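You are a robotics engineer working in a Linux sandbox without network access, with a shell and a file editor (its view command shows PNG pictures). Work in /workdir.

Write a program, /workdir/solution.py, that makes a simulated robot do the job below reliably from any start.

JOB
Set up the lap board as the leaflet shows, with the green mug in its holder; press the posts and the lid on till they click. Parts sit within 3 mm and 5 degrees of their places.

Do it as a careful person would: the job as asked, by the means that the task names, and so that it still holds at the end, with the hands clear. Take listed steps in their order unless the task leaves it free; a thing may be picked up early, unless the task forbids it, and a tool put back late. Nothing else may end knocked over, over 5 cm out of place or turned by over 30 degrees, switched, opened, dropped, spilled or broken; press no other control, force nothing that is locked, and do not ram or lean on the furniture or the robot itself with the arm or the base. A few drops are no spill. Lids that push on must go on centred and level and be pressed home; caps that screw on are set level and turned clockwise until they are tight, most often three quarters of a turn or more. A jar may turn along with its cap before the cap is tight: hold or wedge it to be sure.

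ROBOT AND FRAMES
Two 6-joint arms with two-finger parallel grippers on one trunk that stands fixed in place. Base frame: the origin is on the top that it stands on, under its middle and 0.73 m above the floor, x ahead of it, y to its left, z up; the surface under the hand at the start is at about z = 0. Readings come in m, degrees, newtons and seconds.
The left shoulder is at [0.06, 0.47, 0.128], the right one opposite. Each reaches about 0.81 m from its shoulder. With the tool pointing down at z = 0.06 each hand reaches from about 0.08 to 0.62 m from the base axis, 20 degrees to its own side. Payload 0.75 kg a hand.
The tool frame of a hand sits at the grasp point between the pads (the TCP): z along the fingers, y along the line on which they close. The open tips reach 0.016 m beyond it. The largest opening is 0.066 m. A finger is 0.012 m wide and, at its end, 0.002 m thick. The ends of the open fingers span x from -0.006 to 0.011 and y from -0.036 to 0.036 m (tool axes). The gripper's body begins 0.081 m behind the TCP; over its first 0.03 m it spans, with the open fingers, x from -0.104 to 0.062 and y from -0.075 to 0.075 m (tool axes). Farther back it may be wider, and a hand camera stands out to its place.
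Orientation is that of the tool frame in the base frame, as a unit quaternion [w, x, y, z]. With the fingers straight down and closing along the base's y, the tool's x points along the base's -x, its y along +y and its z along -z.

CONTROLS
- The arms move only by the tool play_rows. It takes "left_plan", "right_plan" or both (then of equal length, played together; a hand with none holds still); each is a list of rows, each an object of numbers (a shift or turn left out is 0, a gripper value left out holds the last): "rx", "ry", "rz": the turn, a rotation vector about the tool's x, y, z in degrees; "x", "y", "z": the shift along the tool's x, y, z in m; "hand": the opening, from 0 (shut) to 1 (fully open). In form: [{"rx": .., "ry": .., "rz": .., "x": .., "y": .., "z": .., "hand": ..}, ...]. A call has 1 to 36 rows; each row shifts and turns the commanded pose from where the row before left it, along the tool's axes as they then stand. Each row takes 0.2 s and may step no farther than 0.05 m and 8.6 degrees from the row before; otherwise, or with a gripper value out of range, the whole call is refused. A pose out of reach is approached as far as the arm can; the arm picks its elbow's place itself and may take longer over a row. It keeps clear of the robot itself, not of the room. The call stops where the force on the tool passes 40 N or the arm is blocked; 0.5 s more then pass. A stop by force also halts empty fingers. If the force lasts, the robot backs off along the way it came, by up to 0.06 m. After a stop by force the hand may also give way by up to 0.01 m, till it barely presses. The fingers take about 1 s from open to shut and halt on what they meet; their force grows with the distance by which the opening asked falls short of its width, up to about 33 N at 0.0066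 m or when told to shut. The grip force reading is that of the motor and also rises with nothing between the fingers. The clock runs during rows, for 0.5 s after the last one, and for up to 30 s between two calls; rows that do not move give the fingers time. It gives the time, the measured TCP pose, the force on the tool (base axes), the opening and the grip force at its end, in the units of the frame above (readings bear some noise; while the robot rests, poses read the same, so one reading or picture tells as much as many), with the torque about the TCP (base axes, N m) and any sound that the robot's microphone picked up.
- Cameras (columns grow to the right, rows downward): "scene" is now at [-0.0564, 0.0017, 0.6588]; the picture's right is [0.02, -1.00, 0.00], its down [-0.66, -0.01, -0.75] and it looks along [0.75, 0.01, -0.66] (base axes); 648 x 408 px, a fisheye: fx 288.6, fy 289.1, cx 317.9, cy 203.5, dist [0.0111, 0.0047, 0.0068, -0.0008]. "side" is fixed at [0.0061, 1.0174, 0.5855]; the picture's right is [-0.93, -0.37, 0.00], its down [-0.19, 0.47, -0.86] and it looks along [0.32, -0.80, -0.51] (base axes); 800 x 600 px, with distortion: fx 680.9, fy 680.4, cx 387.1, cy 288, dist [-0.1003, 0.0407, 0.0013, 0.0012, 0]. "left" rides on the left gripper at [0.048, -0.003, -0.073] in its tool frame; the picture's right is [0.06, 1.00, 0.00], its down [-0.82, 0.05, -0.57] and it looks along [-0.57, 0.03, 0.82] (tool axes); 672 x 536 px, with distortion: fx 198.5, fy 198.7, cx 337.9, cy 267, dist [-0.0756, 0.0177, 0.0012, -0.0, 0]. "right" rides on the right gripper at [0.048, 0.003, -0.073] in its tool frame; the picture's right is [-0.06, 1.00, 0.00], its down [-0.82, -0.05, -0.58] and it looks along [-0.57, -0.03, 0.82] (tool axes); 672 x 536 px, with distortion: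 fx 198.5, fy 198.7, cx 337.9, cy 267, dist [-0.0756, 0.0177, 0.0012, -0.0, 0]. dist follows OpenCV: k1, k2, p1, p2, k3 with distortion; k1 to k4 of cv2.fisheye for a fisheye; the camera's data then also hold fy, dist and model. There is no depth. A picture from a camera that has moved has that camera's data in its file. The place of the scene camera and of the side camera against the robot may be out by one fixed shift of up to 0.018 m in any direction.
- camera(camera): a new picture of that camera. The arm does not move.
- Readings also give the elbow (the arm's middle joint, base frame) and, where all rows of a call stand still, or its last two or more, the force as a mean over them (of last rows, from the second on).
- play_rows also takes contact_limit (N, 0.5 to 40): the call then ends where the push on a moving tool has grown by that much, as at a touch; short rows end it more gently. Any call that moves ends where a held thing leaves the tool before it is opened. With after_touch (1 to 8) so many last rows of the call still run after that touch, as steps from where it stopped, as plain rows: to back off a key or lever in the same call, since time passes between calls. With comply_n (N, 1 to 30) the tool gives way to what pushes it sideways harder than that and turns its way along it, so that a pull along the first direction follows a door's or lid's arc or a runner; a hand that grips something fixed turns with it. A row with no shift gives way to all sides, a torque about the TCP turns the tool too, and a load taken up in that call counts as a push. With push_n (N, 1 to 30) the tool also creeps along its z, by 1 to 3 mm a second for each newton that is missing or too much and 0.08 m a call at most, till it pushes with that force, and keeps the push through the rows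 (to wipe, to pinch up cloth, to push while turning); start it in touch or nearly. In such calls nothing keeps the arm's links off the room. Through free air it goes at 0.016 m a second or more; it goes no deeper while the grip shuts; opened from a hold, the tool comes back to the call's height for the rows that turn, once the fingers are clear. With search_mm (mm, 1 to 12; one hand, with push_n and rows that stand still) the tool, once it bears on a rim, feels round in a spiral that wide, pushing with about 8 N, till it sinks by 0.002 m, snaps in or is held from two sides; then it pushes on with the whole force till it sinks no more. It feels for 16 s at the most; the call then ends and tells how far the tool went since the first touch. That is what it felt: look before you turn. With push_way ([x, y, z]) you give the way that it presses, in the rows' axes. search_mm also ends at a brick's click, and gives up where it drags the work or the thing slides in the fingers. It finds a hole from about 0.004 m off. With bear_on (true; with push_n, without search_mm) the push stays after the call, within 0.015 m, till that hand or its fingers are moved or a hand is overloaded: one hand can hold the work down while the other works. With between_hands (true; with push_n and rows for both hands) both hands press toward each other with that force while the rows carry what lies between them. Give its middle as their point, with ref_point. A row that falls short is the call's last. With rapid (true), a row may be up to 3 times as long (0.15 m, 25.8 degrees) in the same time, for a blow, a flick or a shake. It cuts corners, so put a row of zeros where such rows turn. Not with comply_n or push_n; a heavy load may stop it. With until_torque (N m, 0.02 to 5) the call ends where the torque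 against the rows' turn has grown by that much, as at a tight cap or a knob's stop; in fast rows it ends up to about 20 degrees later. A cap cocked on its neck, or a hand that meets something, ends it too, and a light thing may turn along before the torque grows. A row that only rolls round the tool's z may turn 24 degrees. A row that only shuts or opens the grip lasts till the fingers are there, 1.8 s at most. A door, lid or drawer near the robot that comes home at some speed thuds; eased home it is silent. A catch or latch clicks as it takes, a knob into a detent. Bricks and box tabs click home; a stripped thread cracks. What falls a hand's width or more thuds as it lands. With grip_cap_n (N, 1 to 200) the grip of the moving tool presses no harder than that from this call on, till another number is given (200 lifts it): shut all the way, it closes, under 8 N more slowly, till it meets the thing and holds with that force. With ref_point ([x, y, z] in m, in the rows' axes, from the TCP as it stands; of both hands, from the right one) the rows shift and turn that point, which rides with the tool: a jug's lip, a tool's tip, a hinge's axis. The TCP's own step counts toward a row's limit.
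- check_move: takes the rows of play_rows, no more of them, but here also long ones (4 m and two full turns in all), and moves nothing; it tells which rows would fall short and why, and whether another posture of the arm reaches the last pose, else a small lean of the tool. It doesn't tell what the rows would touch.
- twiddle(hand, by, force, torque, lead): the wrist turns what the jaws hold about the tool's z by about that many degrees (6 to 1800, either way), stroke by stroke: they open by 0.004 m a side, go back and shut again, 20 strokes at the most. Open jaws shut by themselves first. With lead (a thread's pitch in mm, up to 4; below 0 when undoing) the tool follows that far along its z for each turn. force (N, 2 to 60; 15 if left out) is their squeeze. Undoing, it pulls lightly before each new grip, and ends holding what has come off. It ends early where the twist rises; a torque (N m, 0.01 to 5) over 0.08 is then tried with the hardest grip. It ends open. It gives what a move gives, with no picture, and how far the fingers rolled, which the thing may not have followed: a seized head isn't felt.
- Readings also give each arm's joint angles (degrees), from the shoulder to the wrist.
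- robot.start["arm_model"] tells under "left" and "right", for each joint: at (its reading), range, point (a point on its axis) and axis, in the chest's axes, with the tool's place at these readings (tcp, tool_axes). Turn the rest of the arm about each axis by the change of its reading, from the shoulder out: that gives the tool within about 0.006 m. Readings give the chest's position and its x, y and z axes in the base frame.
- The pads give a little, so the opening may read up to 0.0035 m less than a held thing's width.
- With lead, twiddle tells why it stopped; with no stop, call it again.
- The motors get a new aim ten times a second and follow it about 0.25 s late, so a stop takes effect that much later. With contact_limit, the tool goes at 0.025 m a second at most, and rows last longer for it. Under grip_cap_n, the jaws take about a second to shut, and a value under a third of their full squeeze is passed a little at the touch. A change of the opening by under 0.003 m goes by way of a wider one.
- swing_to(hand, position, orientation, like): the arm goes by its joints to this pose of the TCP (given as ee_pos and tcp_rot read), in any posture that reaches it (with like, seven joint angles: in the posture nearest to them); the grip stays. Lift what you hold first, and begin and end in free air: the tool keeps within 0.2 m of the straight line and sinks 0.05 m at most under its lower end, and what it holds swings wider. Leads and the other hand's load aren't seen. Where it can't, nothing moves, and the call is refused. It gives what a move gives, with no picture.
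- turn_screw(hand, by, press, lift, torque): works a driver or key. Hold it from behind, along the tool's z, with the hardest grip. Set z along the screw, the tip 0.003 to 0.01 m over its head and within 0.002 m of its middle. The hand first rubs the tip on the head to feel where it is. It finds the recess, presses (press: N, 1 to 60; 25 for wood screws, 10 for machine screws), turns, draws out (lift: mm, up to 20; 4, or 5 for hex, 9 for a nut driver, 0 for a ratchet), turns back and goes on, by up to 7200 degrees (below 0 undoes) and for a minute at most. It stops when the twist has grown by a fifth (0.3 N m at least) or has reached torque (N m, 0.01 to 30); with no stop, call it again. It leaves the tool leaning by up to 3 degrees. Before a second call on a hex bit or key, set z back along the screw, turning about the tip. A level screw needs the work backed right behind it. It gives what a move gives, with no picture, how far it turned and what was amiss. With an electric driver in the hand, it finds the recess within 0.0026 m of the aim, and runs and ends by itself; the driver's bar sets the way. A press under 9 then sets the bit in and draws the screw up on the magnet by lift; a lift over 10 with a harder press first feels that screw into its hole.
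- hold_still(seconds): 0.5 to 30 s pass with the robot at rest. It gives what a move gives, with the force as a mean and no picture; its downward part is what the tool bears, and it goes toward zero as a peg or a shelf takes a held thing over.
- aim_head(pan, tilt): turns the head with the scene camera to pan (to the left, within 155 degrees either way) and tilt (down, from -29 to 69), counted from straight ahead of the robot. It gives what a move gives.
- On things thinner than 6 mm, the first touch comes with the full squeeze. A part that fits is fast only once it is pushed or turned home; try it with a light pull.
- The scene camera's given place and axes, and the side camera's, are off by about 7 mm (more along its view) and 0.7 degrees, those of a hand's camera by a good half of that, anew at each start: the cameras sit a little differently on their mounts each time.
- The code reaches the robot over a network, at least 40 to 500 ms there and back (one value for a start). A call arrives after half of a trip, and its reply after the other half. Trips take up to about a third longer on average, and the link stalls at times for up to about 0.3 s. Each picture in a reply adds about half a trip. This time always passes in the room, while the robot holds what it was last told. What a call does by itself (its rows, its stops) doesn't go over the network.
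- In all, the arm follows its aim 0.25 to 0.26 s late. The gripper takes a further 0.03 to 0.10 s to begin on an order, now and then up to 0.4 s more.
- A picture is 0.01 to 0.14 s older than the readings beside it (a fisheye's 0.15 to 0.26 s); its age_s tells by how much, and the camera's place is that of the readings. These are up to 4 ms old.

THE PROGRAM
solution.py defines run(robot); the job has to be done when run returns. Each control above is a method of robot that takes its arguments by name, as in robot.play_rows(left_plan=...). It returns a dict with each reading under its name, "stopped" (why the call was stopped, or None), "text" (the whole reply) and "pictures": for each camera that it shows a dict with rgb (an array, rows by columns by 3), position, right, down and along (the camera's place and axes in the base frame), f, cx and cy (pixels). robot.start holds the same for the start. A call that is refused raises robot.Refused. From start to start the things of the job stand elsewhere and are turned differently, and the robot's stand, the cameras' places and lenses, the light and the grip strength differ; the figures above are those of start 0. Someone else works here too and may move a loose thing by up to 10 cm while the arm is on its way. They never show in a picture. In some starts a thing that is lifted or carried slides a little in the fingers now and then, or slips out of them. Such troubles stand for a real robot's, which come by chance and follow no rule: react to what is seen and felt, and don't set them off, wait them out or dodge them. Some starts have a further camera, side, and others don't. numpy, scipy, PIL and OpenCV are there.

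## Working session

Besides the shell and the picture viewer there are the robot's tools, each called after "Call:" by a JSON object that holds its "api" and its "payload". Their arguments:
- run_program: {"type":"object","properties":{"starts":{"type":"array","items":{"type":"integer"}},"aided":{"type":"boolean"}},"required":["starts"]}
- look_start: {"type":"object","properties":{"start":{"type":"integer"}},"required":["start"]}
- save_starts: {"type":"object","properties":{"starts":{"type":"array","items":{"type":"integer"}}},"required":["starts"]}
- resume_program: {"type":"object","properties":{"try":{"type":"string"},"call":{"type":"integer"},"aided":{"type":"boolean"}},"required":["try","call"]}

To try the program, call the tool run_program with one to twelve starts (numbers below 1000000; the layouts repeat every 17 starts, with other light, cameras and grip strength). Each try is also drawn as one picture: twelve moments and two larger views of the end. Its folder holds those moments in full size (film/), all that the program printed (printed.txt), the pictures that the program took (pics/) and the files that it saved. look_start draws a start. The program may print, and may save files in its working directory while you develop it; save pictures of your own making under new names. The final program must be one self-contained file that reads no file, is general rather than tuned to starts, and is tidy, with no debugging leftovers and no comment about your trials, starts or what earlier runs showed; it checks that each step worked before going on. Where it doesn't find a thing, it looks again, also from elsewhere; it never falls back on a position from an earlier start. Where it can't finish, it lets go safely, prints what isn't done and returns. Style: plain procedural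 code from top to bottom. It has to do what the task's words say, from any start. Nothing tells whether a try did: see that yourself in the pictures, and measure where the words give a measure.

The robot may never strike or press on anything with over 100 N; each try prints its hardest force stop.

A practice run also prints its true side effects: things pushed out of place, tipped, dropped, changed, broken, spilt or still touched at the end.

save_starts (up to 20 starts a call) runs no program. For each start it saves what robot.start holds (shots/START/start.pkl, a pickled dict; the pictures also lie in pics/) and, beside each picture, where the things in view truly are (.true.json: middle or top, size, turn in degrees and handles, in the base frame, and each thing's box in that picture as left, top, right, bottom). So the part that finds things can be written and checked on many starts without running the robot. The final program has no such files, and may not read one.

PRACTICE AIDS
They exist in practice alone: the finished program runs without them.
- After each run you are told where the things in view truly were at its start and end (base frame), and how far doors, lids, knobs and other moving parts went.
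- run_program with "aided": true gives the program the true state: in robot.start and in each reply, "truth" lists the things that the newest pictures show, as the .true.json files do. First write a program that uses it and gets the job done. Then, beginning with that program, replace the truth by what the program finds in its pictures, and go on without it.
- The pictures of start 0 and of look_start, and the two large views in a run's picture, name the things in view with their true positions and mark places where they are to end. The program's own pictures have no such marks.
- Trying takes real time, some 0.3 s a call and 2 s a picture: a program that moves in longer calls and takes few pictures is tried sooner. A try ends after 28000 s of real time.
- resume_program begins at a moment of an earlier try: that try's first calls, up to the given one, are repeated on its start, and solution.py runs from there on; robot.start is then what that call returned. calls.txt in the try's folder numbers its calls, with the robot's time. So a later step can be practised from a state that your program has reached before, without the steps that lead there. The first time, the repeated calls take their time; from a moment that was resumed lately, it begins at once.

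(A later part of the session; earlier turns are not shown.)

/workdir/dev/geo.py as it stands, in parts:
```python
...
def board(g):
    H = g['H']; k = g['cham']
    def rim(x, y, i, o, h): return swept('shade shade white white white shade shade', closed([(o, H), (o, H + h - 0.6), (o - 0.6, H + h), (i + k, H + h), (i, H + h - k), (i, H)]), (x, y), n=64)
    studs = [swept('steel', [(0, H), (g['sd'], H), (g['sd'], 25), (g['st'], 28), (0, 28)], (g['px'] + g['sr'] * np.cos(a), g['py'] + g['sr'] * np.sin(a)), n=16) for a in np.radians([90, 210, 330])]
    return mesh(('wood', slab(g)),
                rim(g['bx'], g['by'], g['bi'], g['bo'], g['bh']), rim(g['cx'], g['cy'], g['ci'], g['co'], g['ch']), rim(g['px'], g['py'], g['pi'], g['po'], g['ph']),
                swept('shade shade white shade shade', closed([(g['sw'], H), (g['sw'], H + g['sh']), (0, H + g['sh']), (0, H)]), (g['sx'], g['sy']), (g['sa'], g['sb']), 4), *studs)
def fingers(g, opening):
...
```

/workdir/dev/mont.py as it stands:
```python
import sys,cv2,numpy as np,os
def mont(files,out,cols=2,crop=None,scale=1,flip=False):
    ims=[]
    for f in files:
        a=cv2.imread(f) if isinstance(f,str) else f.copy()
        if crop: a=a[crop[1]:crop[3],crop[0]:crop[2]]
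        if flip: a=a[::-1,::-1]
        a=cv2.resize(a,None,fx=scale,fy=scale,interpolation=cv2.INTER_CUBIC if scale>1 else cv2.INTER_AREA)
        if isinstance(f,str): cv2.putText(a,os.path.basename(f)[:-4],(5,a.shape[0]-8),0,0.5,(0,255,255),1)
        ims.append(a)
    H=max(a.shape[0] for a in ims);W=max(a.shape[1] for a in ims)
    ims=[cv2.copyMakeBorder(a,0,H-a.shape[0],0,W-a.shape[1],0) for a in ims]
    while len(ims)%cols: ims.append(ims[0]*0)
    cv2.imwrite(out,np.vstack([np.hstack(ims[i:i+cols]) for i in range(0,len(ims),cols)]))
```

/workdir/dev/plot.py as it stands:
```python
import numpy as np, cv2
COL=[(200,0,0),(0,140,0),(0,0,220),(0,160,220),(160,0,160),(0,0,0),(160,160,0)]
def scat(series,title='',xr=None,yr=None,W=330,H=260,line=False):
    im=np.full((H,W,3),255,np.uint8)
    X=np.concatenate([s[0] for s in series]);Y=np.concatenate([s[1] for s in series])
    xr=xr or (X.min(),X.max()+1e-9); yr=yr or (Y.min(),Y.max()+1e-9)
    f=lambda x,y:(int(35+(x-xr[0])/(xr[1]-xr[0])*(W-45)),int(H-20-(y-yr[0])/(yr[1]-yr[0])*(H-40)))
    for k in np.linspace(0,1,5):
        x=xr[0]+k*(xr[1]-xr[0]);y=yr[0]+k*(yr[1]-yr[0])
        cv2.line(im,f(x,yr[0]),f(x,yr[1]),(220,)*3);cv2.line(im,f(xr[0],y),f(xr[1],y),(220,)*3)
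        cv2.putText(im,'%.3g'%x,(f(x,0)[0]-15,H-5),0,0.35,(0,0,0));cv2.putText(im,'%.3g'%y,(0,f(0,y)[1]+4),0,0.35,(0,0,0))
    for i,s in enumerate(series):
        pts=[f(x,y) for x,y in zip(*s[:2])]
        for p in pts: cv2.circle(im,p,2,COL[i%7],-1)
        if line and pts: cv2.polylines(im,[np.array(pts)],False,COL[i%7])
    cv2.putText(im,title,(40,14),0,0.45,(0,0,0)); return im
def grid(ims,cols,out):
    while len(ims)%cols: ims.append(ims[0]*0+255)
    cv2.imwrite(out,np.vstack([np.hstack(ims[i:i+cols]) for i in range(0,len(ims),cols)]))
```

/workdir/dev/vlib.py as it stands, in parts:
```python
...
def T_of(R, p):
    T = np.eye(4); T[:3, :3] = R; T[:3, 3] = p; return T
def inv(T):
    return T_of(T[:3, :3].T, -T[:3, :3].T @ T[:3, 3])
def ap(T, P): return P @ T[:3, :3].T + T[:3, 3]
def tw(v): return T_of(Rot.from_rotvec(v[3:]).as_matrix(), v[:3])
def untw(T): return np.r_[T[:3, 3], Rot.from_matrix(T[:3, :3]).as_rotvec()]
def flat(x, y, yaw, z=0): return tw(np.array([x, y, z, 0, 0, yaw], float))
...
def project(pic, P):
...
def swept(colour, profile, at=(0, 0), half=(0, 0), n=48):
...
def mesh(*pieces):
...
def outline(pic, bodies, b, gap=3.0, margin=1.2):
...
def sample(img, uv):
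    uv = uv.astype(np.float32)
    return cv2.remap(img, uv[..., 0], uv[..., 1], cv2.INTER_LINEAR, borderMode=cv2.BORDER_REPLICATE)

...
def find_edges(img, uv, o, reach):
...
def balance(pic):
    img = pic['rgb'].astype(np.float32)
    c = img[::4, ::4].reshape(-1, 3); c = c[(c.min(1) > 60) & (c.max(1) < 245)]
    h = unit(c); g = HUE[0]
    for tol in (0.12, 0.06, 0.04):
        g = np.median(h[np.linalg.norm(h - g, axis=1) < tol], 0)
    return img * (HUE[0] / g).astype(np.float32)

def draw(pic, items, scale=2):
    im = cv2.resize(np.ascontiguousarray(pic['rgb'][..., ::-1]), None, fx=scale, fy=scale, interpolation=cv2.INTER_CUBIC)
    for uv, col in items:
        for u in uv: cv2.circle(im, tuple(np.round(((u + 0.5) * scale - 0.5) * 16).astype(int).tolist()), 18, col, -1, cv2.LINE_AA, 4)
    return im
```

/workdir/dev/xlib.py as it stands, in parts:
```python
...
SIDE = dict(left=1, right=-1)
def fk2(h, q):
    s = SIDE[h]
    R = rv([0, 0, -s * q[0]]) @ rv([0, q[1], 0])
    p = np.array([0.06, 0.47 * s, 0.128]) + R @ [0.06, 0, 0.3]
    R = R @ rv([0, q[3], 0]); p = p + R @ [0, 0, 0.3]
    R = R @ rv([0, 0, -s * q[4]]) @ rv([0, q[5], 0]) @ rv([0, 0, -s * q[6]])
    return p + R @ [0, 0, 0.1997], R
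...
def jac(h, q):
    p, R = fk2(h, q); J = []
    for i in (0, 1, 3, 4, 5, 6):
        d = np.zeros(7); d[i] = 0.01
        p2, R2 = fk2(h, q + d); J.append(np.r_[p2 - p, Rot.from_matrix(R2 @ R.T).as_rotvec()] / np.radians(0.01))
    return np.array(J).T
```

View /workdir/tmp/a.png

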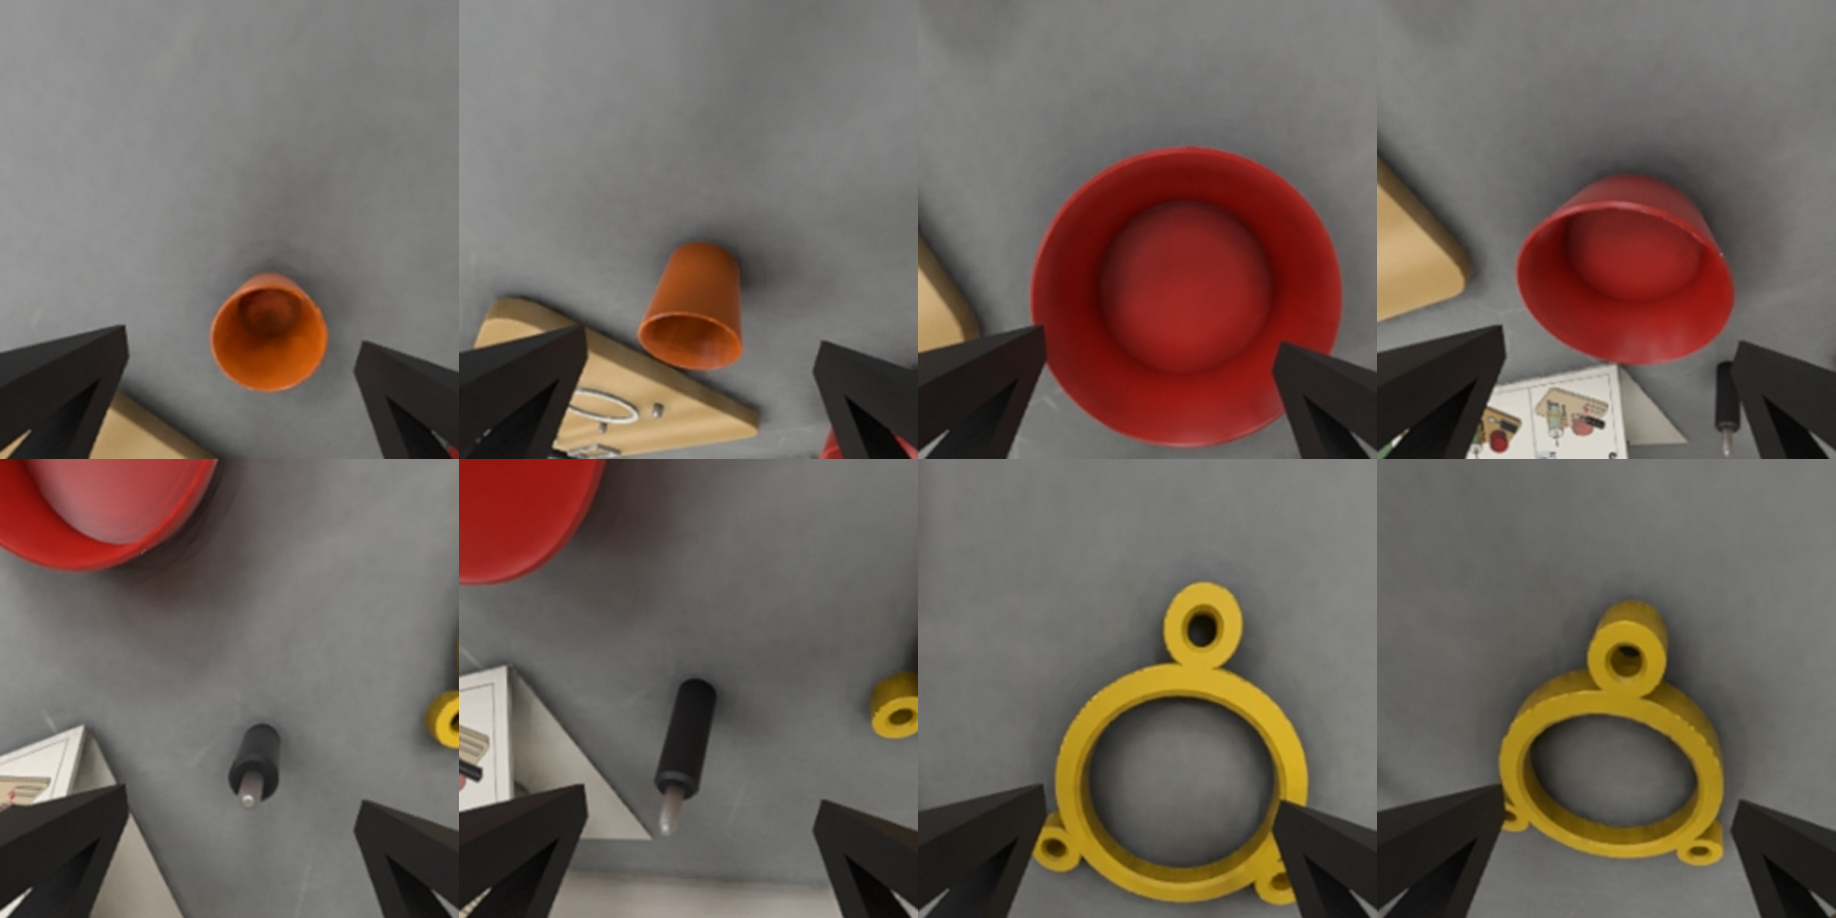

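```bash
cd /workdir; cat > dev/geo2.py <<'EOF'
from vlib import *
G = dict(H=17.8, cr=25, bx=-100, by=35, bi=46.5, bo=51, bh=8, cx=-2, cy=70, ci=17.35, co=21.8, ch=9, px=98, py=12, pi=30.3, po=34.7, ph=5,
          sx=-105, sy=-72, sa=52.5, sb=15.15, sw=2.2, sh=7.7, cham=1.75,
          f_x0=-20.5, f_x1=21.2, f_y0=4.5, f_y0n=4.5, f_y1=28.2, f_y1n=28.2, f_t0=-0.65, f_t1=9.1, f_u0=0, f_u1=1.7,
          pad_r=29, pad_h=11, post_r=10, post_h=60, cup_r0=16, cup_r1=20, cup_h=38, bowl_r0=45, bowl_r1=56, bowl_h=46,
          mug_r0=32, mug_r1=41, mug_h=125, lid_r=42.5, lid_z0=6, lid_z1=10, lid_s=12, lid_h=31, straw_r=4, straw_h=190, block_a=26, block_h=45,
          ring_i=38.5, ring_o=47, ring_h=16, ring_c=3, ring_c0=0.5, ring_R=57, ring_l=11.5, ring_lh=16, ring_z0=0,
          spoon_a=-94.5, spoon_b=5.5, spoon_w=13, spoon_h=25, spoon_c=3)
def closed(profile): return [profile[-1]] + profile + [profile[0]]
def slab(colour, half, corner, z0, z1, at=(0, 0), n=32):
    V = swept(colour, [(0, z0), (corner, z0), (corner, z1), (0, z1)], at, np.subtract(half, corner), n)[1]
    V[:, [0, -1], :2] = at
    return colour, V
def board(g):
    H = g['H']; k = g['cham']
    def rim(x, y, i, o, h): return swept('shade shade white white white shade shade', closed([(o, H), (o, H + h - 0.6), (o - 0.6, H + h), (i + k, H + h), (i, H + h - k), (i, H)]), (x, y), n=64)
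    return mesh(slab('wood', (180, 110), g['cr'], 0, H),
                rim(g['bx'], g['by'], g['bi'], g['bo'], g['bh']), rim(g['cx'], g['cy'], g['ci'], g['co'], g['ch']), rim(g['px'], g['py'], g['pi'], g['po'], g['ph']),
                swept('shade shade white shade shade', closed([(g['sw'], H), (g['sw'], H + g['sh']), (0, H + g['sh']), (0, H)]), (g['sx'], g['sy']), (g['sa'], g['sb']), 4))
def fingers(g, opening):
    out = []
    for s in (1, -1):
        Gd = np.array([[(g['f_x0'], g['f_y0'], -45), (g['f_x1'], g['f_y0n'], -45), (g['f_x1'], g['f_y1n'], -45), (g['f_x0'], g['f_y1'], -45)],
                      [(g['f_t0'], g['f_u0'], 16), (g['f_t1'], g['f_u0'], 16), (g['f_t1'], g['f_u1'], 16), (g['f_t0'], g['f_u1'], 16)]], float).transpose(1, 0, 2)
        Gd = np.concatenate([Gd[:, :1] * 0 + Gd[:, 0].mean(0), Gd, Gd[:, :1] * 0 + Gd[:, -1].mean(0)], 1)
        out.append(('black', ((Gd + [0, opening * 500, 0]) * [1, s, 1])[::s]))
    return mesh(*out)
def cone(c, r0, r1, h, n=64): return swept(c, [(0, 0), (r0, 0), (r1, h), (0, h)], n=n)
def ring(g):
    i, o, h, c = g['ring_i'], g['ring_o'], g['ring_h'], g['ring_c']; z = g['ring_z0']; c0=g['ring_c0']
    return mesh(swept('yellow', closed([(o, z), (o, h), (i + c, h), (i, h - c), (i, z + c0), (i + c0, z)]), n=64),
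        *[swept('yellow', [(0, 0), (g['ring_l'], 0), (g['ring_l'], g['ring_lh']), (0, g['ring_lh'])], (g['ring_R'] * np.cos(a), g['ring_R'] * np.sin(a)), n=32) for a in np.radians([90, 210, 330])])
def spoon(g):
    c = g['spoon_c']; h = g['spoon_h']; at = ((g['spoon_a'] + g['spoon_b']) / 2, 0)
    V = swept('black', [(0, 0), (0.1, 0), (.7*c,.3*c), (c, c), (c, h - c), (.7*c,h-.3*c), (0.1, h), (0, h)], at, ((g['spoon_b'] - g['spoon_a']) / 2 - c, g['spoon_w'] - c), 16)[1]
    V[:, [0, -1], :2] = at
    return mesh(('black', V))
BUILD = dict(board=board, ring=ring, spoon=spoon,
  pad=lambda g: mesh(cone('blue', g['pad_r'], g['pad_r'], g['pad_h'])),
  post=lambda g: mesh(cone('black', g['post_r'], g['post_r'], g['post_h'], 32), swept('shade', [(0, 59), (4.5, 59), (4.5, 79), (0, 79)], n=12)),
  cup=lambda g: mesh(cone('orange', g['cup_r0'], g['cup_r1'], g['cup_h'])),
  bowl=lambda g: mesh(cone('red', g['bowl_r0'], g['bowl_r1'], g['bowl_h'])),
  mug=lambda g: mesh(cone('green', g['mug_r0'], g['mug_r1'], g['mug_h'])),
  straw=lambda g: mesh(cone('pink', g['straw_r'], g['straw_r'], g['straw_h'], 24)),
  block=lambda g: mesh(slab('wood', (g['block_a'],) * 2, 2, 0, g['block_h'], n=12)),
  lid=lambda g: mesh(swept('white', [(0, g['lid_z0']), (g['lid_r'], g['lid_z0']), (g['lid_r'], g['lid_z1']), (g['lid_s'], g['lid_z1']), (g['lid_s'], g['lid_h']), (0, g['lid_h'])], n=64)))
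EOF
cat > dev/bundle2.py <<'EOF'
from geo2 import *
import xlib
U=np.array([1e-3]*3+[np.pi/180]*3)
M=dict(left=tw(np.array([0.0477,-0.0030,-0.0732,-0.4903,-0.4615,1.4598])),right=tw(np.array([0.0477,0.0028,-0.0727,-0.4691,-0.4978,1.5747])))
def qread(h,r):
    q=np.array(r[h+'_joint angles'],float);I=[0,1,3,4,5,6]
    J=xlib.jac(h,q)[:3];e=np.array(r[h+'_ee_pos'])-xlib.fk2(h,q)[0]
    q[I]+=np.degrees(J.T@np.linalg.solve(J@J.T+np.eye(3)*.01,e));return q
def tool(h,q,x):
    p,R=xlib.fk2(h,q+np.insert(x[:6],2,0)); S=T_of(np.eye(3),[.06,.47*xlib.SIDE[h],0]); return S@tw(x[12:18]*U)@inv(S)@T_of(R,p)
def solve(views,X,S,objs,g,keys,reaches,gprior=3):
    """X,S: dict name-> values, sigmas. objs: name->(kind,T0)"""
    g=dict(g); g0=dict(g); X0={k:(v*0) for k,v in X.items()}
    at={};n=len(keys)
    for k in X: at[k]=slice(n,n+len(X[k]));n+=len(X[k])
    def rel(v,name,X):
        Mt=tw(X[v['cal']][6:12]*U)@M[v['h']]
        if name=='fingers': return inv(Mt)
        return inv(tool(v['h'],v['q'],X[v['cal']])@tw(X[v['id']]*U)@Mt)@objs[name][1]@tw(X[name]*U)
    for reach in reaches:
        cache={}
        def model(kind,op):
            key=(kind,round(op,4) if kind=='fingers' else 0)
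            if key not in cache:
                b=(lambda g:fingers(g,op)) if kind=='fingers' else BUILD[kind]
                m=b(g);dV={i:(b(dict(g,**{k:g[k]+0.01}))['V']-m['V']) for i,k in enumerate(keys)}
                cache[key]=m,{i:d for i,d in dV.items() if np.abs(d).max()>0}
            return cache[key]
        blocks=[]
        for v in views:
            pic=v['pic'];names=v['names']+['fingers'];kinds=[objs[k][0] for k in v['names']]+['fingers']
            bodies=[(model(k,v['open'])[0],rel(v,nm,X)) for k,nm in zip(kinds,names)];v['show']=[]
            for b,(k,nm) in enumerate(zip(kinds,names)):
                T=bodies[b][1]
                if k!='fingers' and (np.linalg.norm(T[:3,3])>.45 or T[2,3]<0): continue
                o=outline(pic,bodies,b)
                if k=='fingers': s=o['P'][:,2]>-0.012; o={a:c[s] for a,c in o.items()}
                if len(o['P'])<10: continue
                uv=project(pic,ap(T,o['P'])); e,ok=find_edges(v['img'],uv,o,reach)
                f=lambda T,P:((project(pic,ap(T,P))-e)*o['normal']).sum(1)[ok]
                r=f(T,o['P']);cols=[];J=[]
                for i,d in model(k,v['open'])[1].items(): cols.append(i);J.append((f(T,o['P']+d[o['E'][:,0]]*(1-o['t'])+d[o['E'][:,1]]*o['t'])-r)/0.01)
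                Jt=np.array([(f(T@tw(np.eye(6)[i]*1e-5),o['P'])-r)/1e-5 for i in range(6)])
                for blk in ([v['cal']] if k=='fingers' else [v['cal'],v['id'],nm]):
                    for i in range(len(X[blk])):
                        cols.append(at[blk].start+i);J.append(untw(inv(T)@rel(v,nm,dict(X,**{blk:X[blk]+np.eye(len(X[blk]))[i]*.01})))/.01@Jt)
                blocks.append((cols,np.array(J).T,r,.1 if k=='fingers' else 1,k));v['show'].append((uv,ok,r))
        Pd=np.concatenate([np.full(len(keys),1/gprior**2)]+[1/np.array(S[k],float)**2 for k in X]);x0=np.concatenate([[g[k]-g0[k] for k in keys]]+[X[k] for k in X]);x=np.zeros(n)
        for it in range(5):
            H=np.diag(Pd);b=Pd*x0
            for cols,J,r,wt,k in blocks:
                w=wt*(4/reach)**2/(1+((r+J@x[cols])/(reach/5))**2);H[np.ix_(cols,cols)]+=J.T@(J*w[:,None]);b[cols]+=J.T@(w*r)
            x=-np.linalg.solve(H,b)
        for i,k in enumerate(keys): g[k]+=x[i]
        for k in X: X[k]=X[k]+x[at[k]]
    sd=np.sqrt(np.diag(np.linalg.inv(H)))
    print({k:np.median(np.abs(np.concatenate([b[2] for b in blocks if b[4]==k]))).round(3).item() for k in {b[4] for b in blocks}})
    print(', '.join('%s=%.2f(%.2f)'%(k,g[k],sd[i]) for i,k in enumerate(keys)))
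    return g
def show(v,scale=1):
    it=[]
    for uv,ok,r in v['show']: it+=[(uv[ok][abs(r)<.6],(0,200,0)),(uv[ok][r>=.6],(255,0,0)),(uv[ok][r<=-.6],(255,0,255)),(uv[~ok],(0,0,255))]
    return draw(v['pic'],it,scale)
KIND={'lap board':'board','holder ring':'ring','grip pad':'pad','trial mug':'mug','long straw':'straw','scoop bowl':'bowl','pill cup':'cup','thick-handled spoon':'spoon','holder post':'post','mug lid':'lid','straw block':'block'}
EOF
cat > tmp/t8.py <<'EOF'
import sys,json; sys.path.insert(0,'dev')
from bundle2 import *
from mont import mont
np.set_printoptions(suppress=True,linewidth=200,precision=2)
X={};S={};objs={};views=[]
for run,st in (('004_start4',4),('006_start0',0)):
    L=pickle.load(open(f'runs/{run}/log.pkl','rb'));names=[]
    for i,t in enumerate(json.load(open(f'shots/{st}/pics/000_scene.true.json'))['things']):
        if t['name'] not in KIND or (st==4 and t['name']=='mug lid'): continue
        k=KIND[t['name']];nm=f'{k}{i}_{st}';names.append(nm)
        objs[nm]=(k,flat(*t['centre'][:2],np.radians(t['yaw']),t['foot_top_z'][0]));X[nm]=np.zeros(6);S[nm]=[.5,.5,.02,.01,.01,.5] if k!='straw' else [2,2,.5,2,2,1]
    for i,(tag,r,c) in enumerate(L):
        if not r.get('pictures') or len(r['pictures'])!=1 or tag in('small','gripper'): continue
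        h=list(r['pictures'])[0];cal=f'{h}{st}'
        if cal not in X: X[cal]=np.zeros(18);S[cal]=[4]*6+[4,4,4,.4,.4,.4]+[1,1,1,.2,.2,.01]
        v=dict(h=h,cal=cal,id=f'v{st}_{i}',pic=r['pictures'][h],img=balance(r['pictures'][h]),q=qread(h,r),names=names,open=r[h+'_opening'],tag=tag);views.append(v);X[v['id']]=np.zeros(6);S[v['id']]=[.2]*3+[.06]*3
X['left4'][:12]=[-2.59,-0.44,-0.39,6.91,1.45,2.36,-2.3,-2.22,2.47,0.17,0.19,-0.02]
X['right4'][:12]=[.43,.17,-.03,-1.23,-.42,5.29,.42,2.83,.79,-.31,.3,.03]
g=solve(views,X,S,objs,G,[],(24,20,16,12,8,6))
keys=[k for k in G if k not in('lid_h','straw_h')]
g=solve(views,X,S,objs,G,keys,(6,4,4,3,2,2,2))
for k in X:
    if k[0]!='v': print(k,X[k])
pickle.dump((views,X,S,objs,g),open('tmp/b2.pkl','wb'))
EOF
time python tmp/t8.py
```

```text
{'bowl': 0.717, 'cup': 0.675, 'lid': 0.368, 'block': 0.433, 'spoon': 1.023, 'board': 0.246, 'mug': 0.599, 'straw': 0.263, 'fingers': 0.487, 'ring': 0.497, 'pad': 0.337, 'post': 0.474}

{'bowl': 0.198, 'cup': 0.301, 'lid': 0.123, 'block': 0.196, 'spoon': 0.169, 'board': 0.126, 'mug': 0.305, 'straw': 0.134, 'fingers': 0.07, 'ring': 0.125, 'pad': 0.106, 'post': 0.186}
H=14.83(0.06), cr=25.20(0.08), bx=-100.11(0.02), by=35.27(0.03), bi=46.59(0.01), bo=51.13(0.01), bh=7.98(0.03), cx=-1.94(0.03), cy=70.40(0.03), ci=17.38(0.02), co=21.86(0.02), ch=8.94(0.03), px=98.25(0.02), py=12.35(0.03), pi=30.31(0.02), po=34.66(0.01), ph=5.01(0.03), sx=-105.12(0.03), sy=-72.04(0.03), sa=52.60(0.02), sb=15.23(0.02), sw=2.16(0.02), sh=7.80(0.04), cham=1.73(0.02), f_x0=-21.32(1.30), f_x1=21.05(0.67), f_y0=4.95(0.68), f_y0n=4.50(3.00), f_y1=28.20(3.00), f_y1n=26.74(2.39), f_t0=-1.54(0.13), f_t1=8.38(0.11), f_u0=-0.00(0.06), f_u1=1.80(0.30), pad_r=28.65(0.05), pad_h=9.97(0.14), post_r=9.72(0.03), post_h=54.88(0.15),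 cup_r0=14.96(0.07), cup_r1=19.62(0.04), cup_h=35.92(0.10), bowl_r0=43.02(0.09), bowl_r1=55.77(0.03), bowl_h=43.40(0.08), mug_r0=31.29(0.10), mug_r1=40.78(0.04), mug_h=124.51(0.09), lid_r=42.24(0.06), lid_z0=8.88(0.18), lid_z1=9.27(0.18), lid_s=12.00(3.00), straw_r=3.82(0.02), block_a=25.77(0.03), block_h=44.30(0.10), ring_i=37.90(0.04), ring_o=47.22(0.04), ring_h=15.26(0.11), ring_c=2.09(0.11), ring_c0=1.92(0.12), ring_R=56.79(0.05), ring_l=11.33(0.03), ring_lh=15.25(0.12), ring_z0=0.06(0.10), spoon_a=-93.41(0.39), spoon_b=5.33(0.39), spoon_w=12.80(0.04), spoon_h=22.41(0.11), spoon_c=3.82(0.12)
board0_4 [-1.    0.5   0.07 -0.02 -0.01  0.58]
ring1_4 [ 0.82 -8.11 -0.   -0.   -0.   -0.06]
pad2_4 [ 0.45 -0.4   0.   -0.    0.   -0.01]
mug3_4 [ 0.05  0.21  0.   -0.    0.   -0.07]
straw4_4 [ 0.65  0.41 -0.13 -0.02  0.55  0.03]
bowl5_4 [-1.14 -1.08 -0.01  0.    0.    0.03]
cup6_4 [ 0.56 -1.18 -0.01 -0.   -0.   -0.04]
spoon7_4 [ 0.08 -0.91 -0.03  0.   -0.01 -0.13]
post8_4 [-0.48  2.06 -0.01 -0.    0.    0.05]
post9_4 [ 0.5  -1.61 -0.01 -0.   -0.    0.03]
post10_4 [-2.01  0.39 -0.   -0.   -0.   -0.01]
block12_4 [ 0.48  0.07 -0.01 -0.   -0.   -0.18]
right4 [ 0.61 -0.2   0.46 -0.94 -0.89  4.99  0.57  2.88  0.99 -0.29  0.19  0.34  0.93 -0.81 -1.83 -0.28 -0.36  0.  ]
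left4 [-2.3   0.22 -0.76  6.48  1.39  2.05 -2.48 -2.    2.41  0.19  0.16 -0.45 -1.42  3.93 -2.64 -0.4   0.04  0.  ]
board0_0 [ 0.17 -1.08  0.02  0.02  0.01  0.04]
ring1_0 [0. 0. 0. 0. 0. 0.]
pad2_0 [ 0.09 -0.35 -0.    0.   -0.    0.03]
mug3_0 [-0.    0.18 -0.01  0.    0.    0.05]
straw4_0 [-0.68  0.56 -0.64  0.75  0.35 -0.06]
bowl5_0 [0. 0. 0. 0. 0. 0.]
cup6_0 [0. 0. 0. 0. 0. 0.]
spoon7_0 [-0.06  0.74  0.   -0.    0.    0.19]
post8_0 [0. 0. 0. 0. 0. 0.]
post9_0 [ 0.03 -0.38 -0.    0.    0.    0.  ]
post10_0 [0. 0. 0. 0. 0. 0.]
lid11_0 [ 0.23 -0.33  0.   -0.   -0.   -0.02]
block13_0 [-0.31 -0.11 -0.01  0.    0.    0.25]
right0 [ 0.19 -0.05 -0.25 -0.59  0.93 -2.19 -1.08 -0.22 -2.41 -0.41 -0.28  0.23  1.6   0.27 -2.17 -0.05  0.07  0.  ]
real	0m47.134s
user	0m49.411s
sys	0m0.903s
```

```bash
cd /workdir; cat > tmp/t9.py <<'EOF'
import sys,json; sys.path.insert(0,'dev')
from bundle2 import *
from mont import mont
np.set_printoptions(suppress=True,linewidth=200,precision=2)
views,X,S,objs,g=pickle.load(open('tmp/b2.pkl','rb'))
for k in objs:
    if objs[k][0]=='ring': objs[k]=('ring',objs[k][1]@flat(0,-.0106,0)); X[k][1]+=10.6*(k[-1]=='4')
keys=[k for k in G if k not in('lid_h','straw_h')]
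g=solve(views,X,S,objs,g,keys,(4,4,3,3,2,2,2,2,2,2),10)
for k in X:
    if k[0]!='v' and abs(X[k]).max()>.8: print(k,X[k])
pickle.dump((views,X,S,objs,g),open('tmp/b3.pkl','wb'))
V=lambda t,i:[v for v in views if v['tag']==t][i]
mont([show(V(*a),2) for a in (('pill cup',2),('scoop bowl',2),('holder post',2),('holder ring',2),('mug',2),('mug',3),('spoon',1),('lid',-2),('straw',2))],'tmp/a.png',3,crop=(340,0,1000,600))
EOF
time python tmp/t9.py
```

```text
{'bowl': 0.193, 'spoon': 0.169, 'mug': 0.313, 'post': 0.178, 'board': 0.126, 'cup': 0.296, 'pad': 0.108, 'ring': 0.128, 'fingers': 0.069, 'block': 0.196, 'straw': 0.133, 'lid': 0.122}
H=14.85(0.06), cr=25.19(0.08), bx=-100.11(0.02), by=35.27(0.03), bi=46.59(0.01), bo=51.13(0.01), bh=7.98(0.03), cx=-1.94(0.03), cy=70.41(0.03), ci=17.38(0.02), co=21.86(0.02), ch=8.94(0.03), px=98.24(0.02), py=12.36(0.03), pi=30.31(0.02), po=34.66(0.01), ph=5.01(0.03), sx=-105.12(0.03), sy=-72.04(0.03), sa=52.59(0.02), sb=15.23(0.02), sw=2.16(0.02), sh=7.80(0.04), cham=1.73(0.02), f_x0=-21.14(1.53), f_x1=21.53(1.06), f_y0=4.87(0.80), f_y0n=4.50(10.00), f_y1=28.20(10.00), f_y1n=24.88(3.78), f_t0=-1.59(0.13), f_t1=8.35(0.11), f_u0=0.02(0.06), f_u1=1.80(0.31), pad_r=28.67(0.05), pad_h=9.92(0.14), post_r=9.72(0.03), post_h=54.94(0.15), cup_r0=14.98(0.07), cup_r1=19.61(0.04), cup_h=35.96(0.10), bowl_r0=43.05(0.09), bowl_r1=55.81(0.03), bowl_h=43.47(0.08), mug_r0=31.27(0.10), mug_r1=40.78(0.04), mug_h=124.52(0.09), lid_r=42.24(0.06), lid_z0=8.90(0.18), lid_z1=9.30(0.18), lid_s=12.00(10.00), straw_r=3.82(0.02), block_a=25.77(0.03), block_h=44.30(0.10), ring_i=37.97(0.04), ring_o=47.32(0.04), ring_h=15.22(0.11), ring_c=2.06(0.11), ring_c0=1.89(0.12), ring_R=56.90(0.05), ring_l=11.37(0.03), ring_lh=15.21(0.12), ring_z0=0.04(0.10), spoon_a=-93.40(0.39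), spoon_b=5.35(0.39), spoon_w=12.80(0.04), spoon_h=22.45(0.11), spoon_c=3.85(0.12)
spoon7_4 [ 0.07 -0.98 -0.03  0.   -0.01 -0.28]
right4 [ 0.46 -0.21  0.45 -0.94 -0.89  4.98  0.55  2.88  0.93 -0.29  0.19  0.35  0.45 -0.25 -1.92 -0.28 -0.36  0.  ]
left4 [-2.14  0.19 -0.8   6.5   1.42  2.03 -2.49 -2.    2.36  0.19  0.16 -0.46  0.56  4.76 -2.77 -0.36  0.04  0.  ]
board0_0 [ 0.19 -1.09  0.02  0.02  0.01  0.05]
right0 [ 0.19 -0.06 -0.24 -0.59  0.93 -2.2  -1.1  -0.22 -2.46 -0.41 -0.29  0.24  1.61  0.25 -2.2  -0.06  0.07  0.  ]
real	0m36.408s
user	0m38.931s
sys	0m0.890s
```

View /workdir/tmp/a.png

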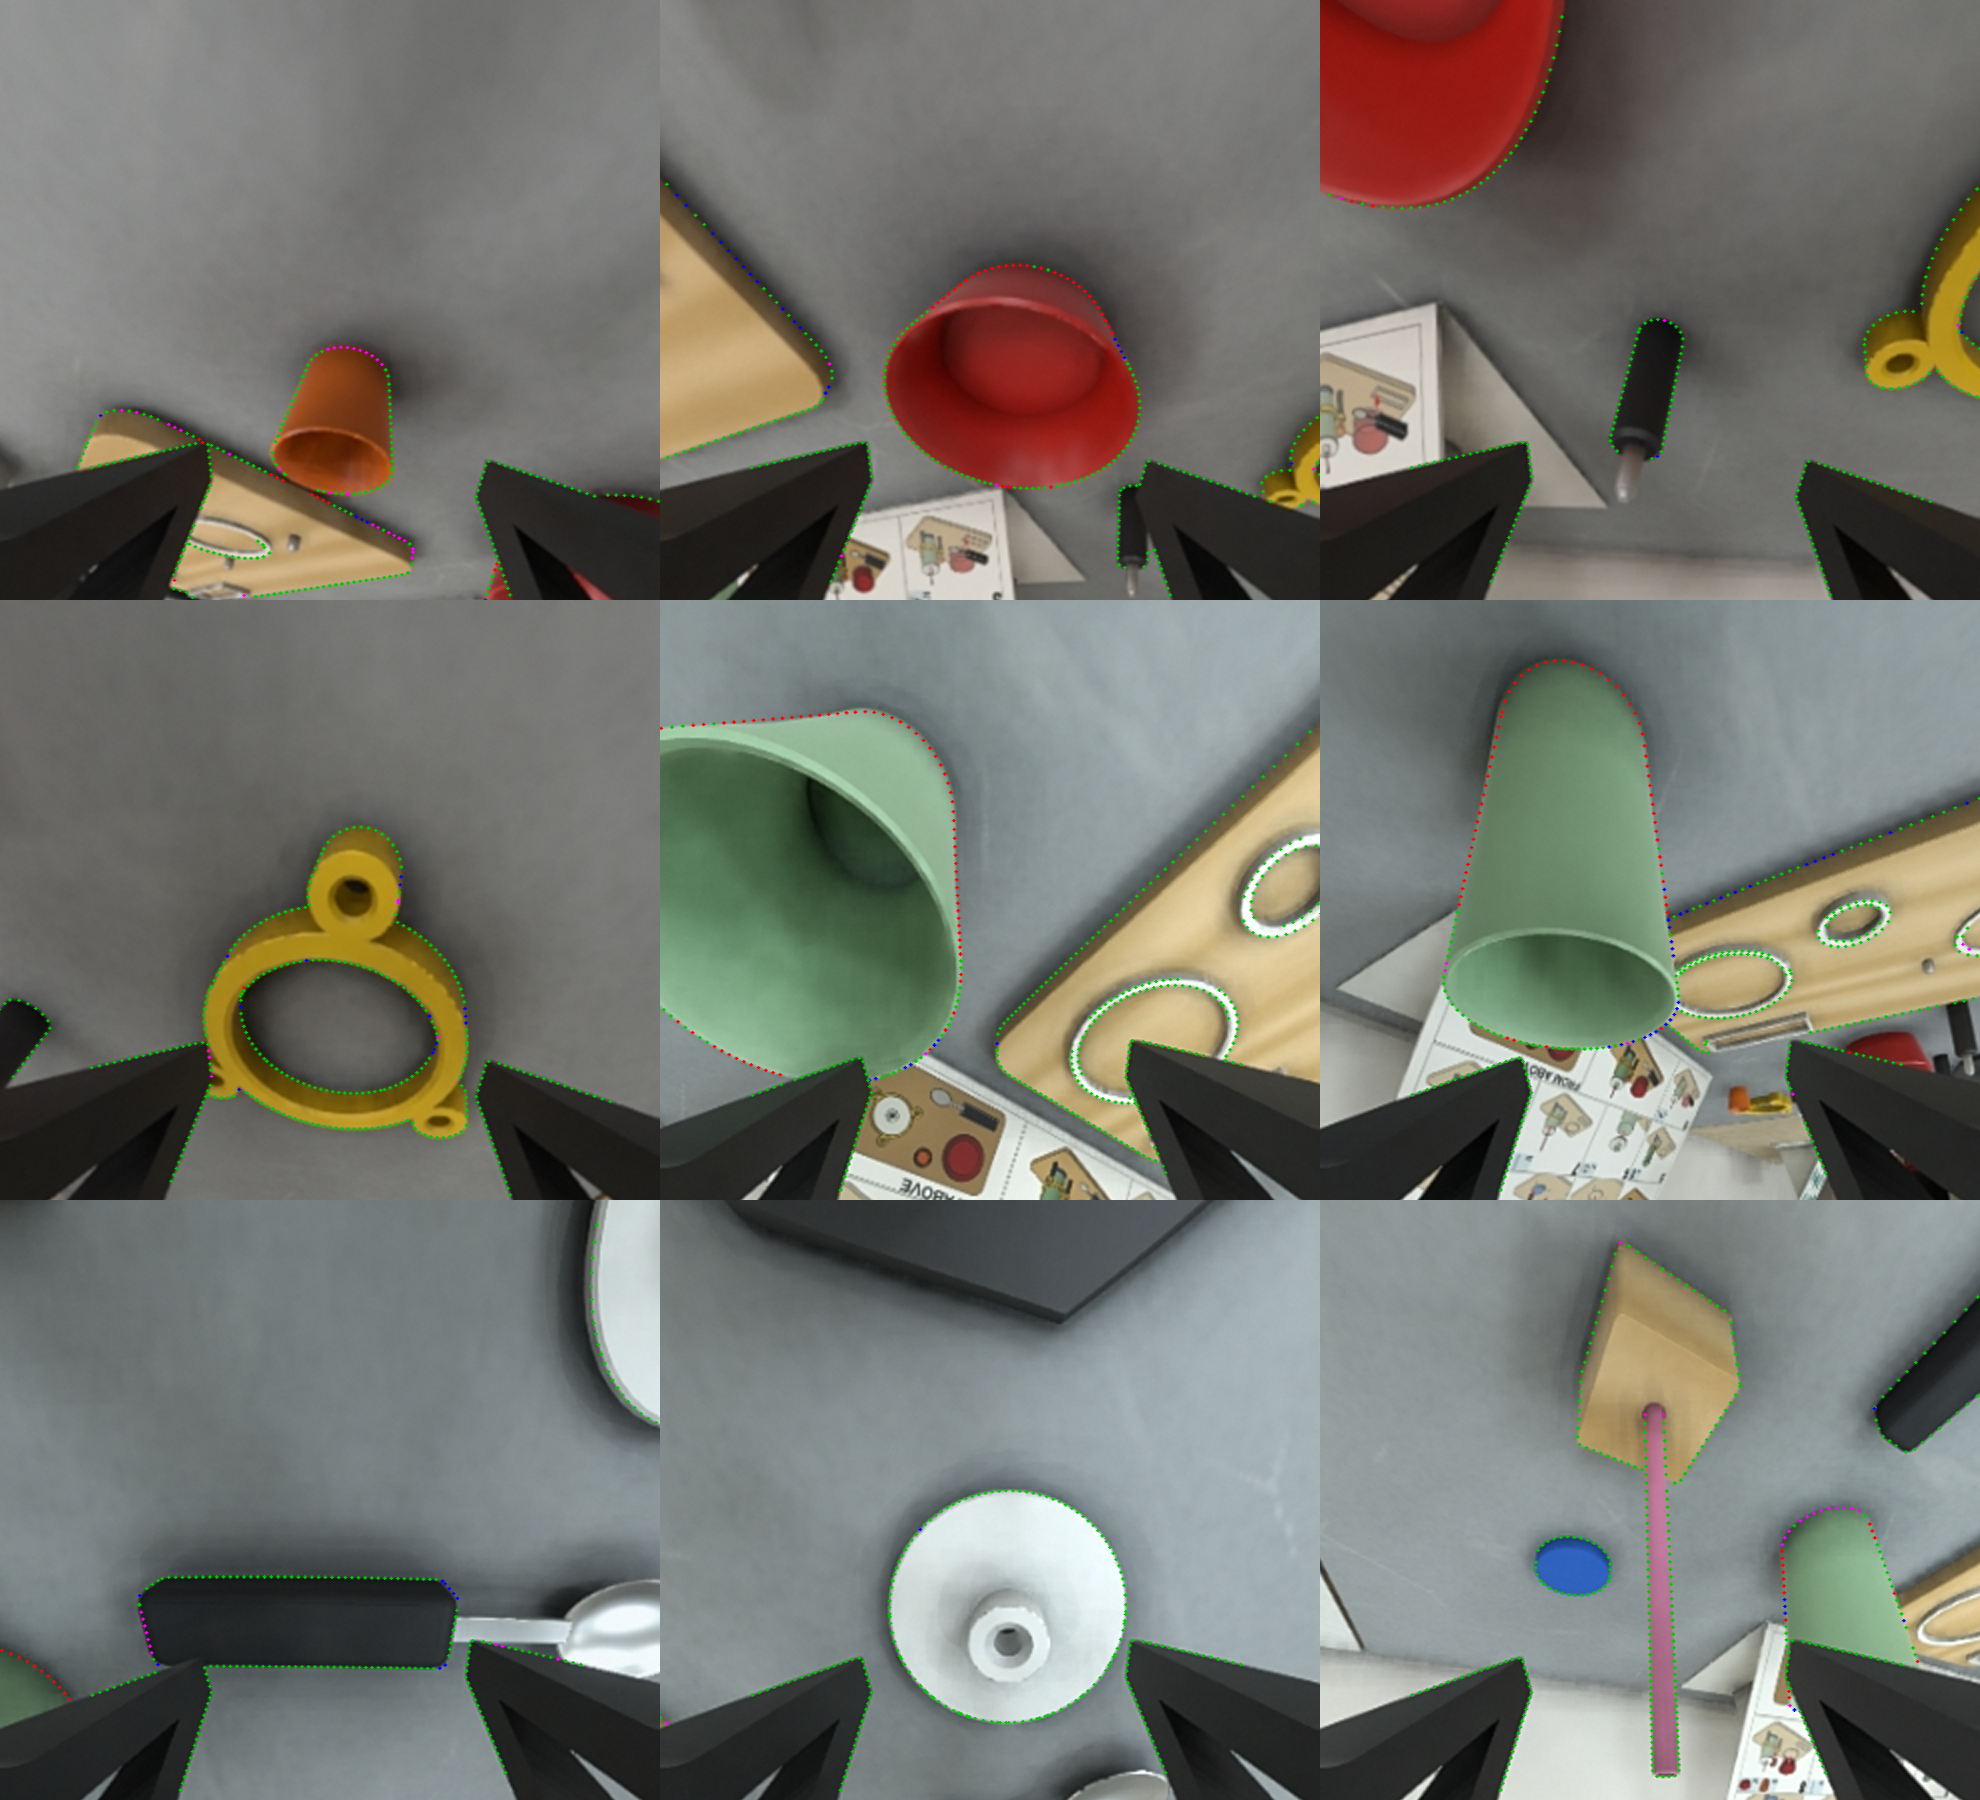

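```bash
cd /workdir; cat > tmp/t10.py <<'EOF'
import sys,json; sys.path.insert(0,'dev')
from bundle2 import *
from plot import *
views,X,S,objs,g=pickle.load(open('tmp/b3.pkl','rb'))
V=lambda t,i:[v for v in views if v['tag']==t][i]
ims=[]
def prof(v,x,y,dx,dy,t):
    s=np.arange(-8,8.1,.5);uv=np.array([(x+340)/2,y/2])+s[:,None]*[dx,dy]
    c=sample(v['img'],uv[None])[0]; ims.append(scat([(s,c[:,2]),(s,c[:,1]),(s,c[:,0])],t,line=True))
prof(V('mug',3),1560-1320,60,0,-1,'mug bottom');prof(V('mug',3),1470-1320,250,-1,0,'mug side');prof(V('mug',2),955-660,250,1,0,'mug side');prof(V('mug',3),1674-1320,360,1,0,'mug/wood')
prof(V('scoop bowl',2),1020-660,265,0,-1,'bowl bottom');prof(V('pill cup',2),345,347,0,-1,'cup bottom');prof(V('holder post',2),1660-1320,320,0,-1,'post bottom');prof(V('holder ring',2),362,228,0,-1,'ring')
prof(V('scoop bowl',2),740-660,270,.7,-.7,'board');prof(V('straw',2),1622-1320,450,-1,0,'straw');prof(V('spoon',1),590,100,-1,0,'lid');prof(V('pill cup',2),305,483,-.5,.85,'cup/wood')
grid(ims,4,'tmp/a.png')
EOF
python tmp/t10.py
```

```text
(no output)
```

View /workdir/tmp/a.png

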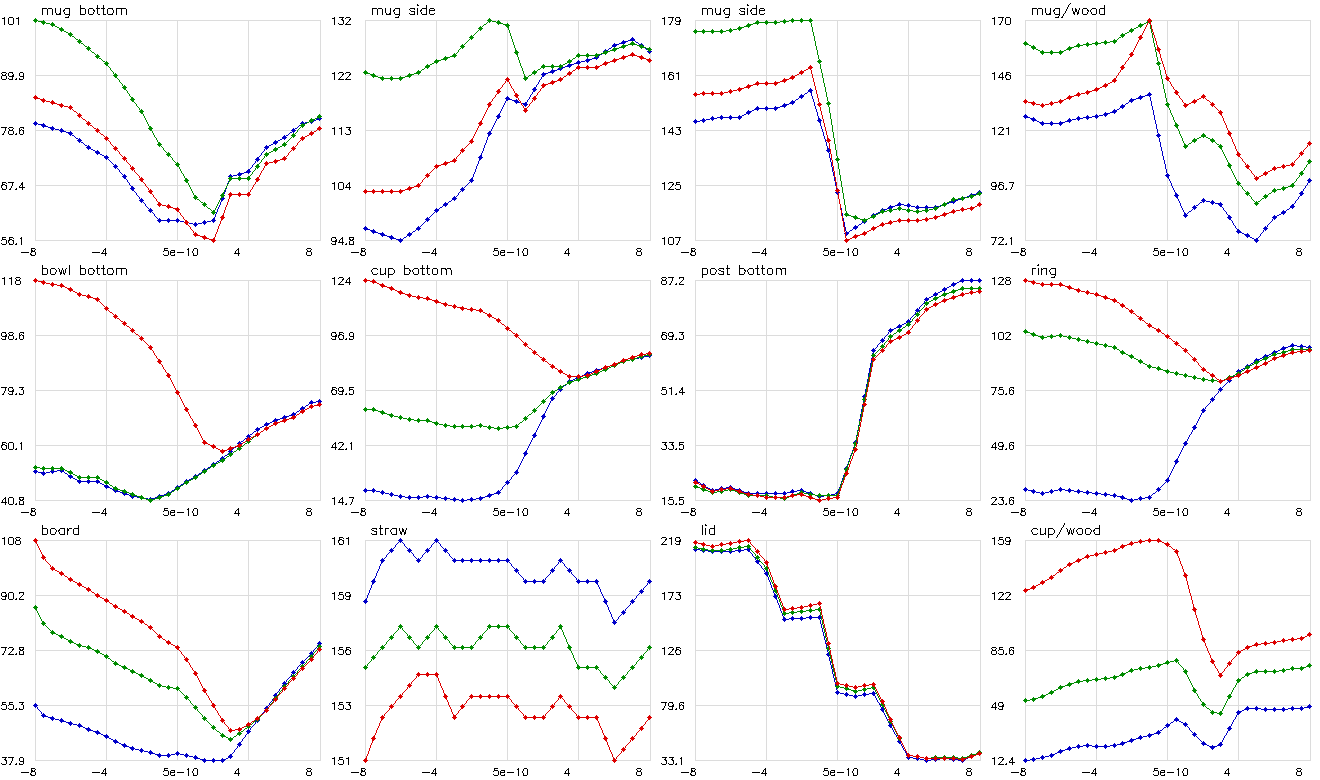

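```bash
cd /workdir; cat > tmp/t11.py <<'EOF'
import sys,json; sys.path.insert(0,'dev')
from bundle2 import *
from mont import mont
np.set_printoptions(suppress=True,linewidth=200,precision=2)
R=dict(wood=(37,14,.2,.68),yellow=(48,9,.6,1.1),orange=(24,11,.6,1.1),red=(0,12,.35,1.1),blue=(220,20,.4,1.1),green=(115,40,.1,1.1),pink=(335,14,.2,.8))
C=dict(board='wood',ring='yellow',cup='orange',bowl='red',pad='blue',mug='green',straw='pink',block='wood',post='black',spoon='black',lid='white')
D={};ims=[]
for st in range(17):
    s=pickle.load(open(f'shots/{st}/start.pkl','rb'))
    for cam in ('scene','left','right'):
        img=balance(s['pictures'][cam]);hsv=cv2.cvtColor(img,cv2.COLOR_RGB2HSV)
        for t in json.load(open(f'shots/{st}/pics/000_{cam}.true.json'))['things']:
            if t['name'] not in KIND: continue
            k=KIND[t['name']];l,u,r,d=t['box'];a=hsv[max(u,0):d,max(l,0):r].reshape(-1,3)
            if len(a)<50: continue
            if C[k] in R:
                h,w,s0,s1=R[C[k]];a=a[(abs((a[:,0]-h+180)%360-180)<w*1.3)&(a[:,1]>s0*.7)]
                if len(a)<20: continue
                a[:,0]=(a[:,0]-h+180)%360-180+h
                a=a[a[:,1]>=np.median(a[:,1])]
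            elif C[k]=='black': a=a[a[:,2]<=np.percentile(a[:,2],20)]
            else: a=a[a[:,2]>=np.percentile(a[:,2],50)]
            D.setdefault((k,cam=='scene'),[]).append(np.median(a,0))
        if cam=='scene':
            D.setdefault(('table',1),[]).append(np.median(hsv[230:380,150:500].reshape(-1,3),0));ims.append(np.clip(img,0,255).astype(np.uint8)[90:,60:590,::-1].copy())
for k in sorted(D): print(k,len(D[k]),*np.percentile(D[k],[0,50,100],axis=0).T)
mont(ims,'tmp/a.png',4,scale=.9)
EOF
python tmp/t11.py
```

```text
Traceback (most recent call last):
  File "/workdir/tmp/t11.py", line 14, in <module>
    k=KIND[t['name']];l,u,r,d=t['box'];a=hsv[max(u,0):d,max(l,0):r].reshape(-1,3)
                              ~^^^^^^^
KeyError: 'box'
```

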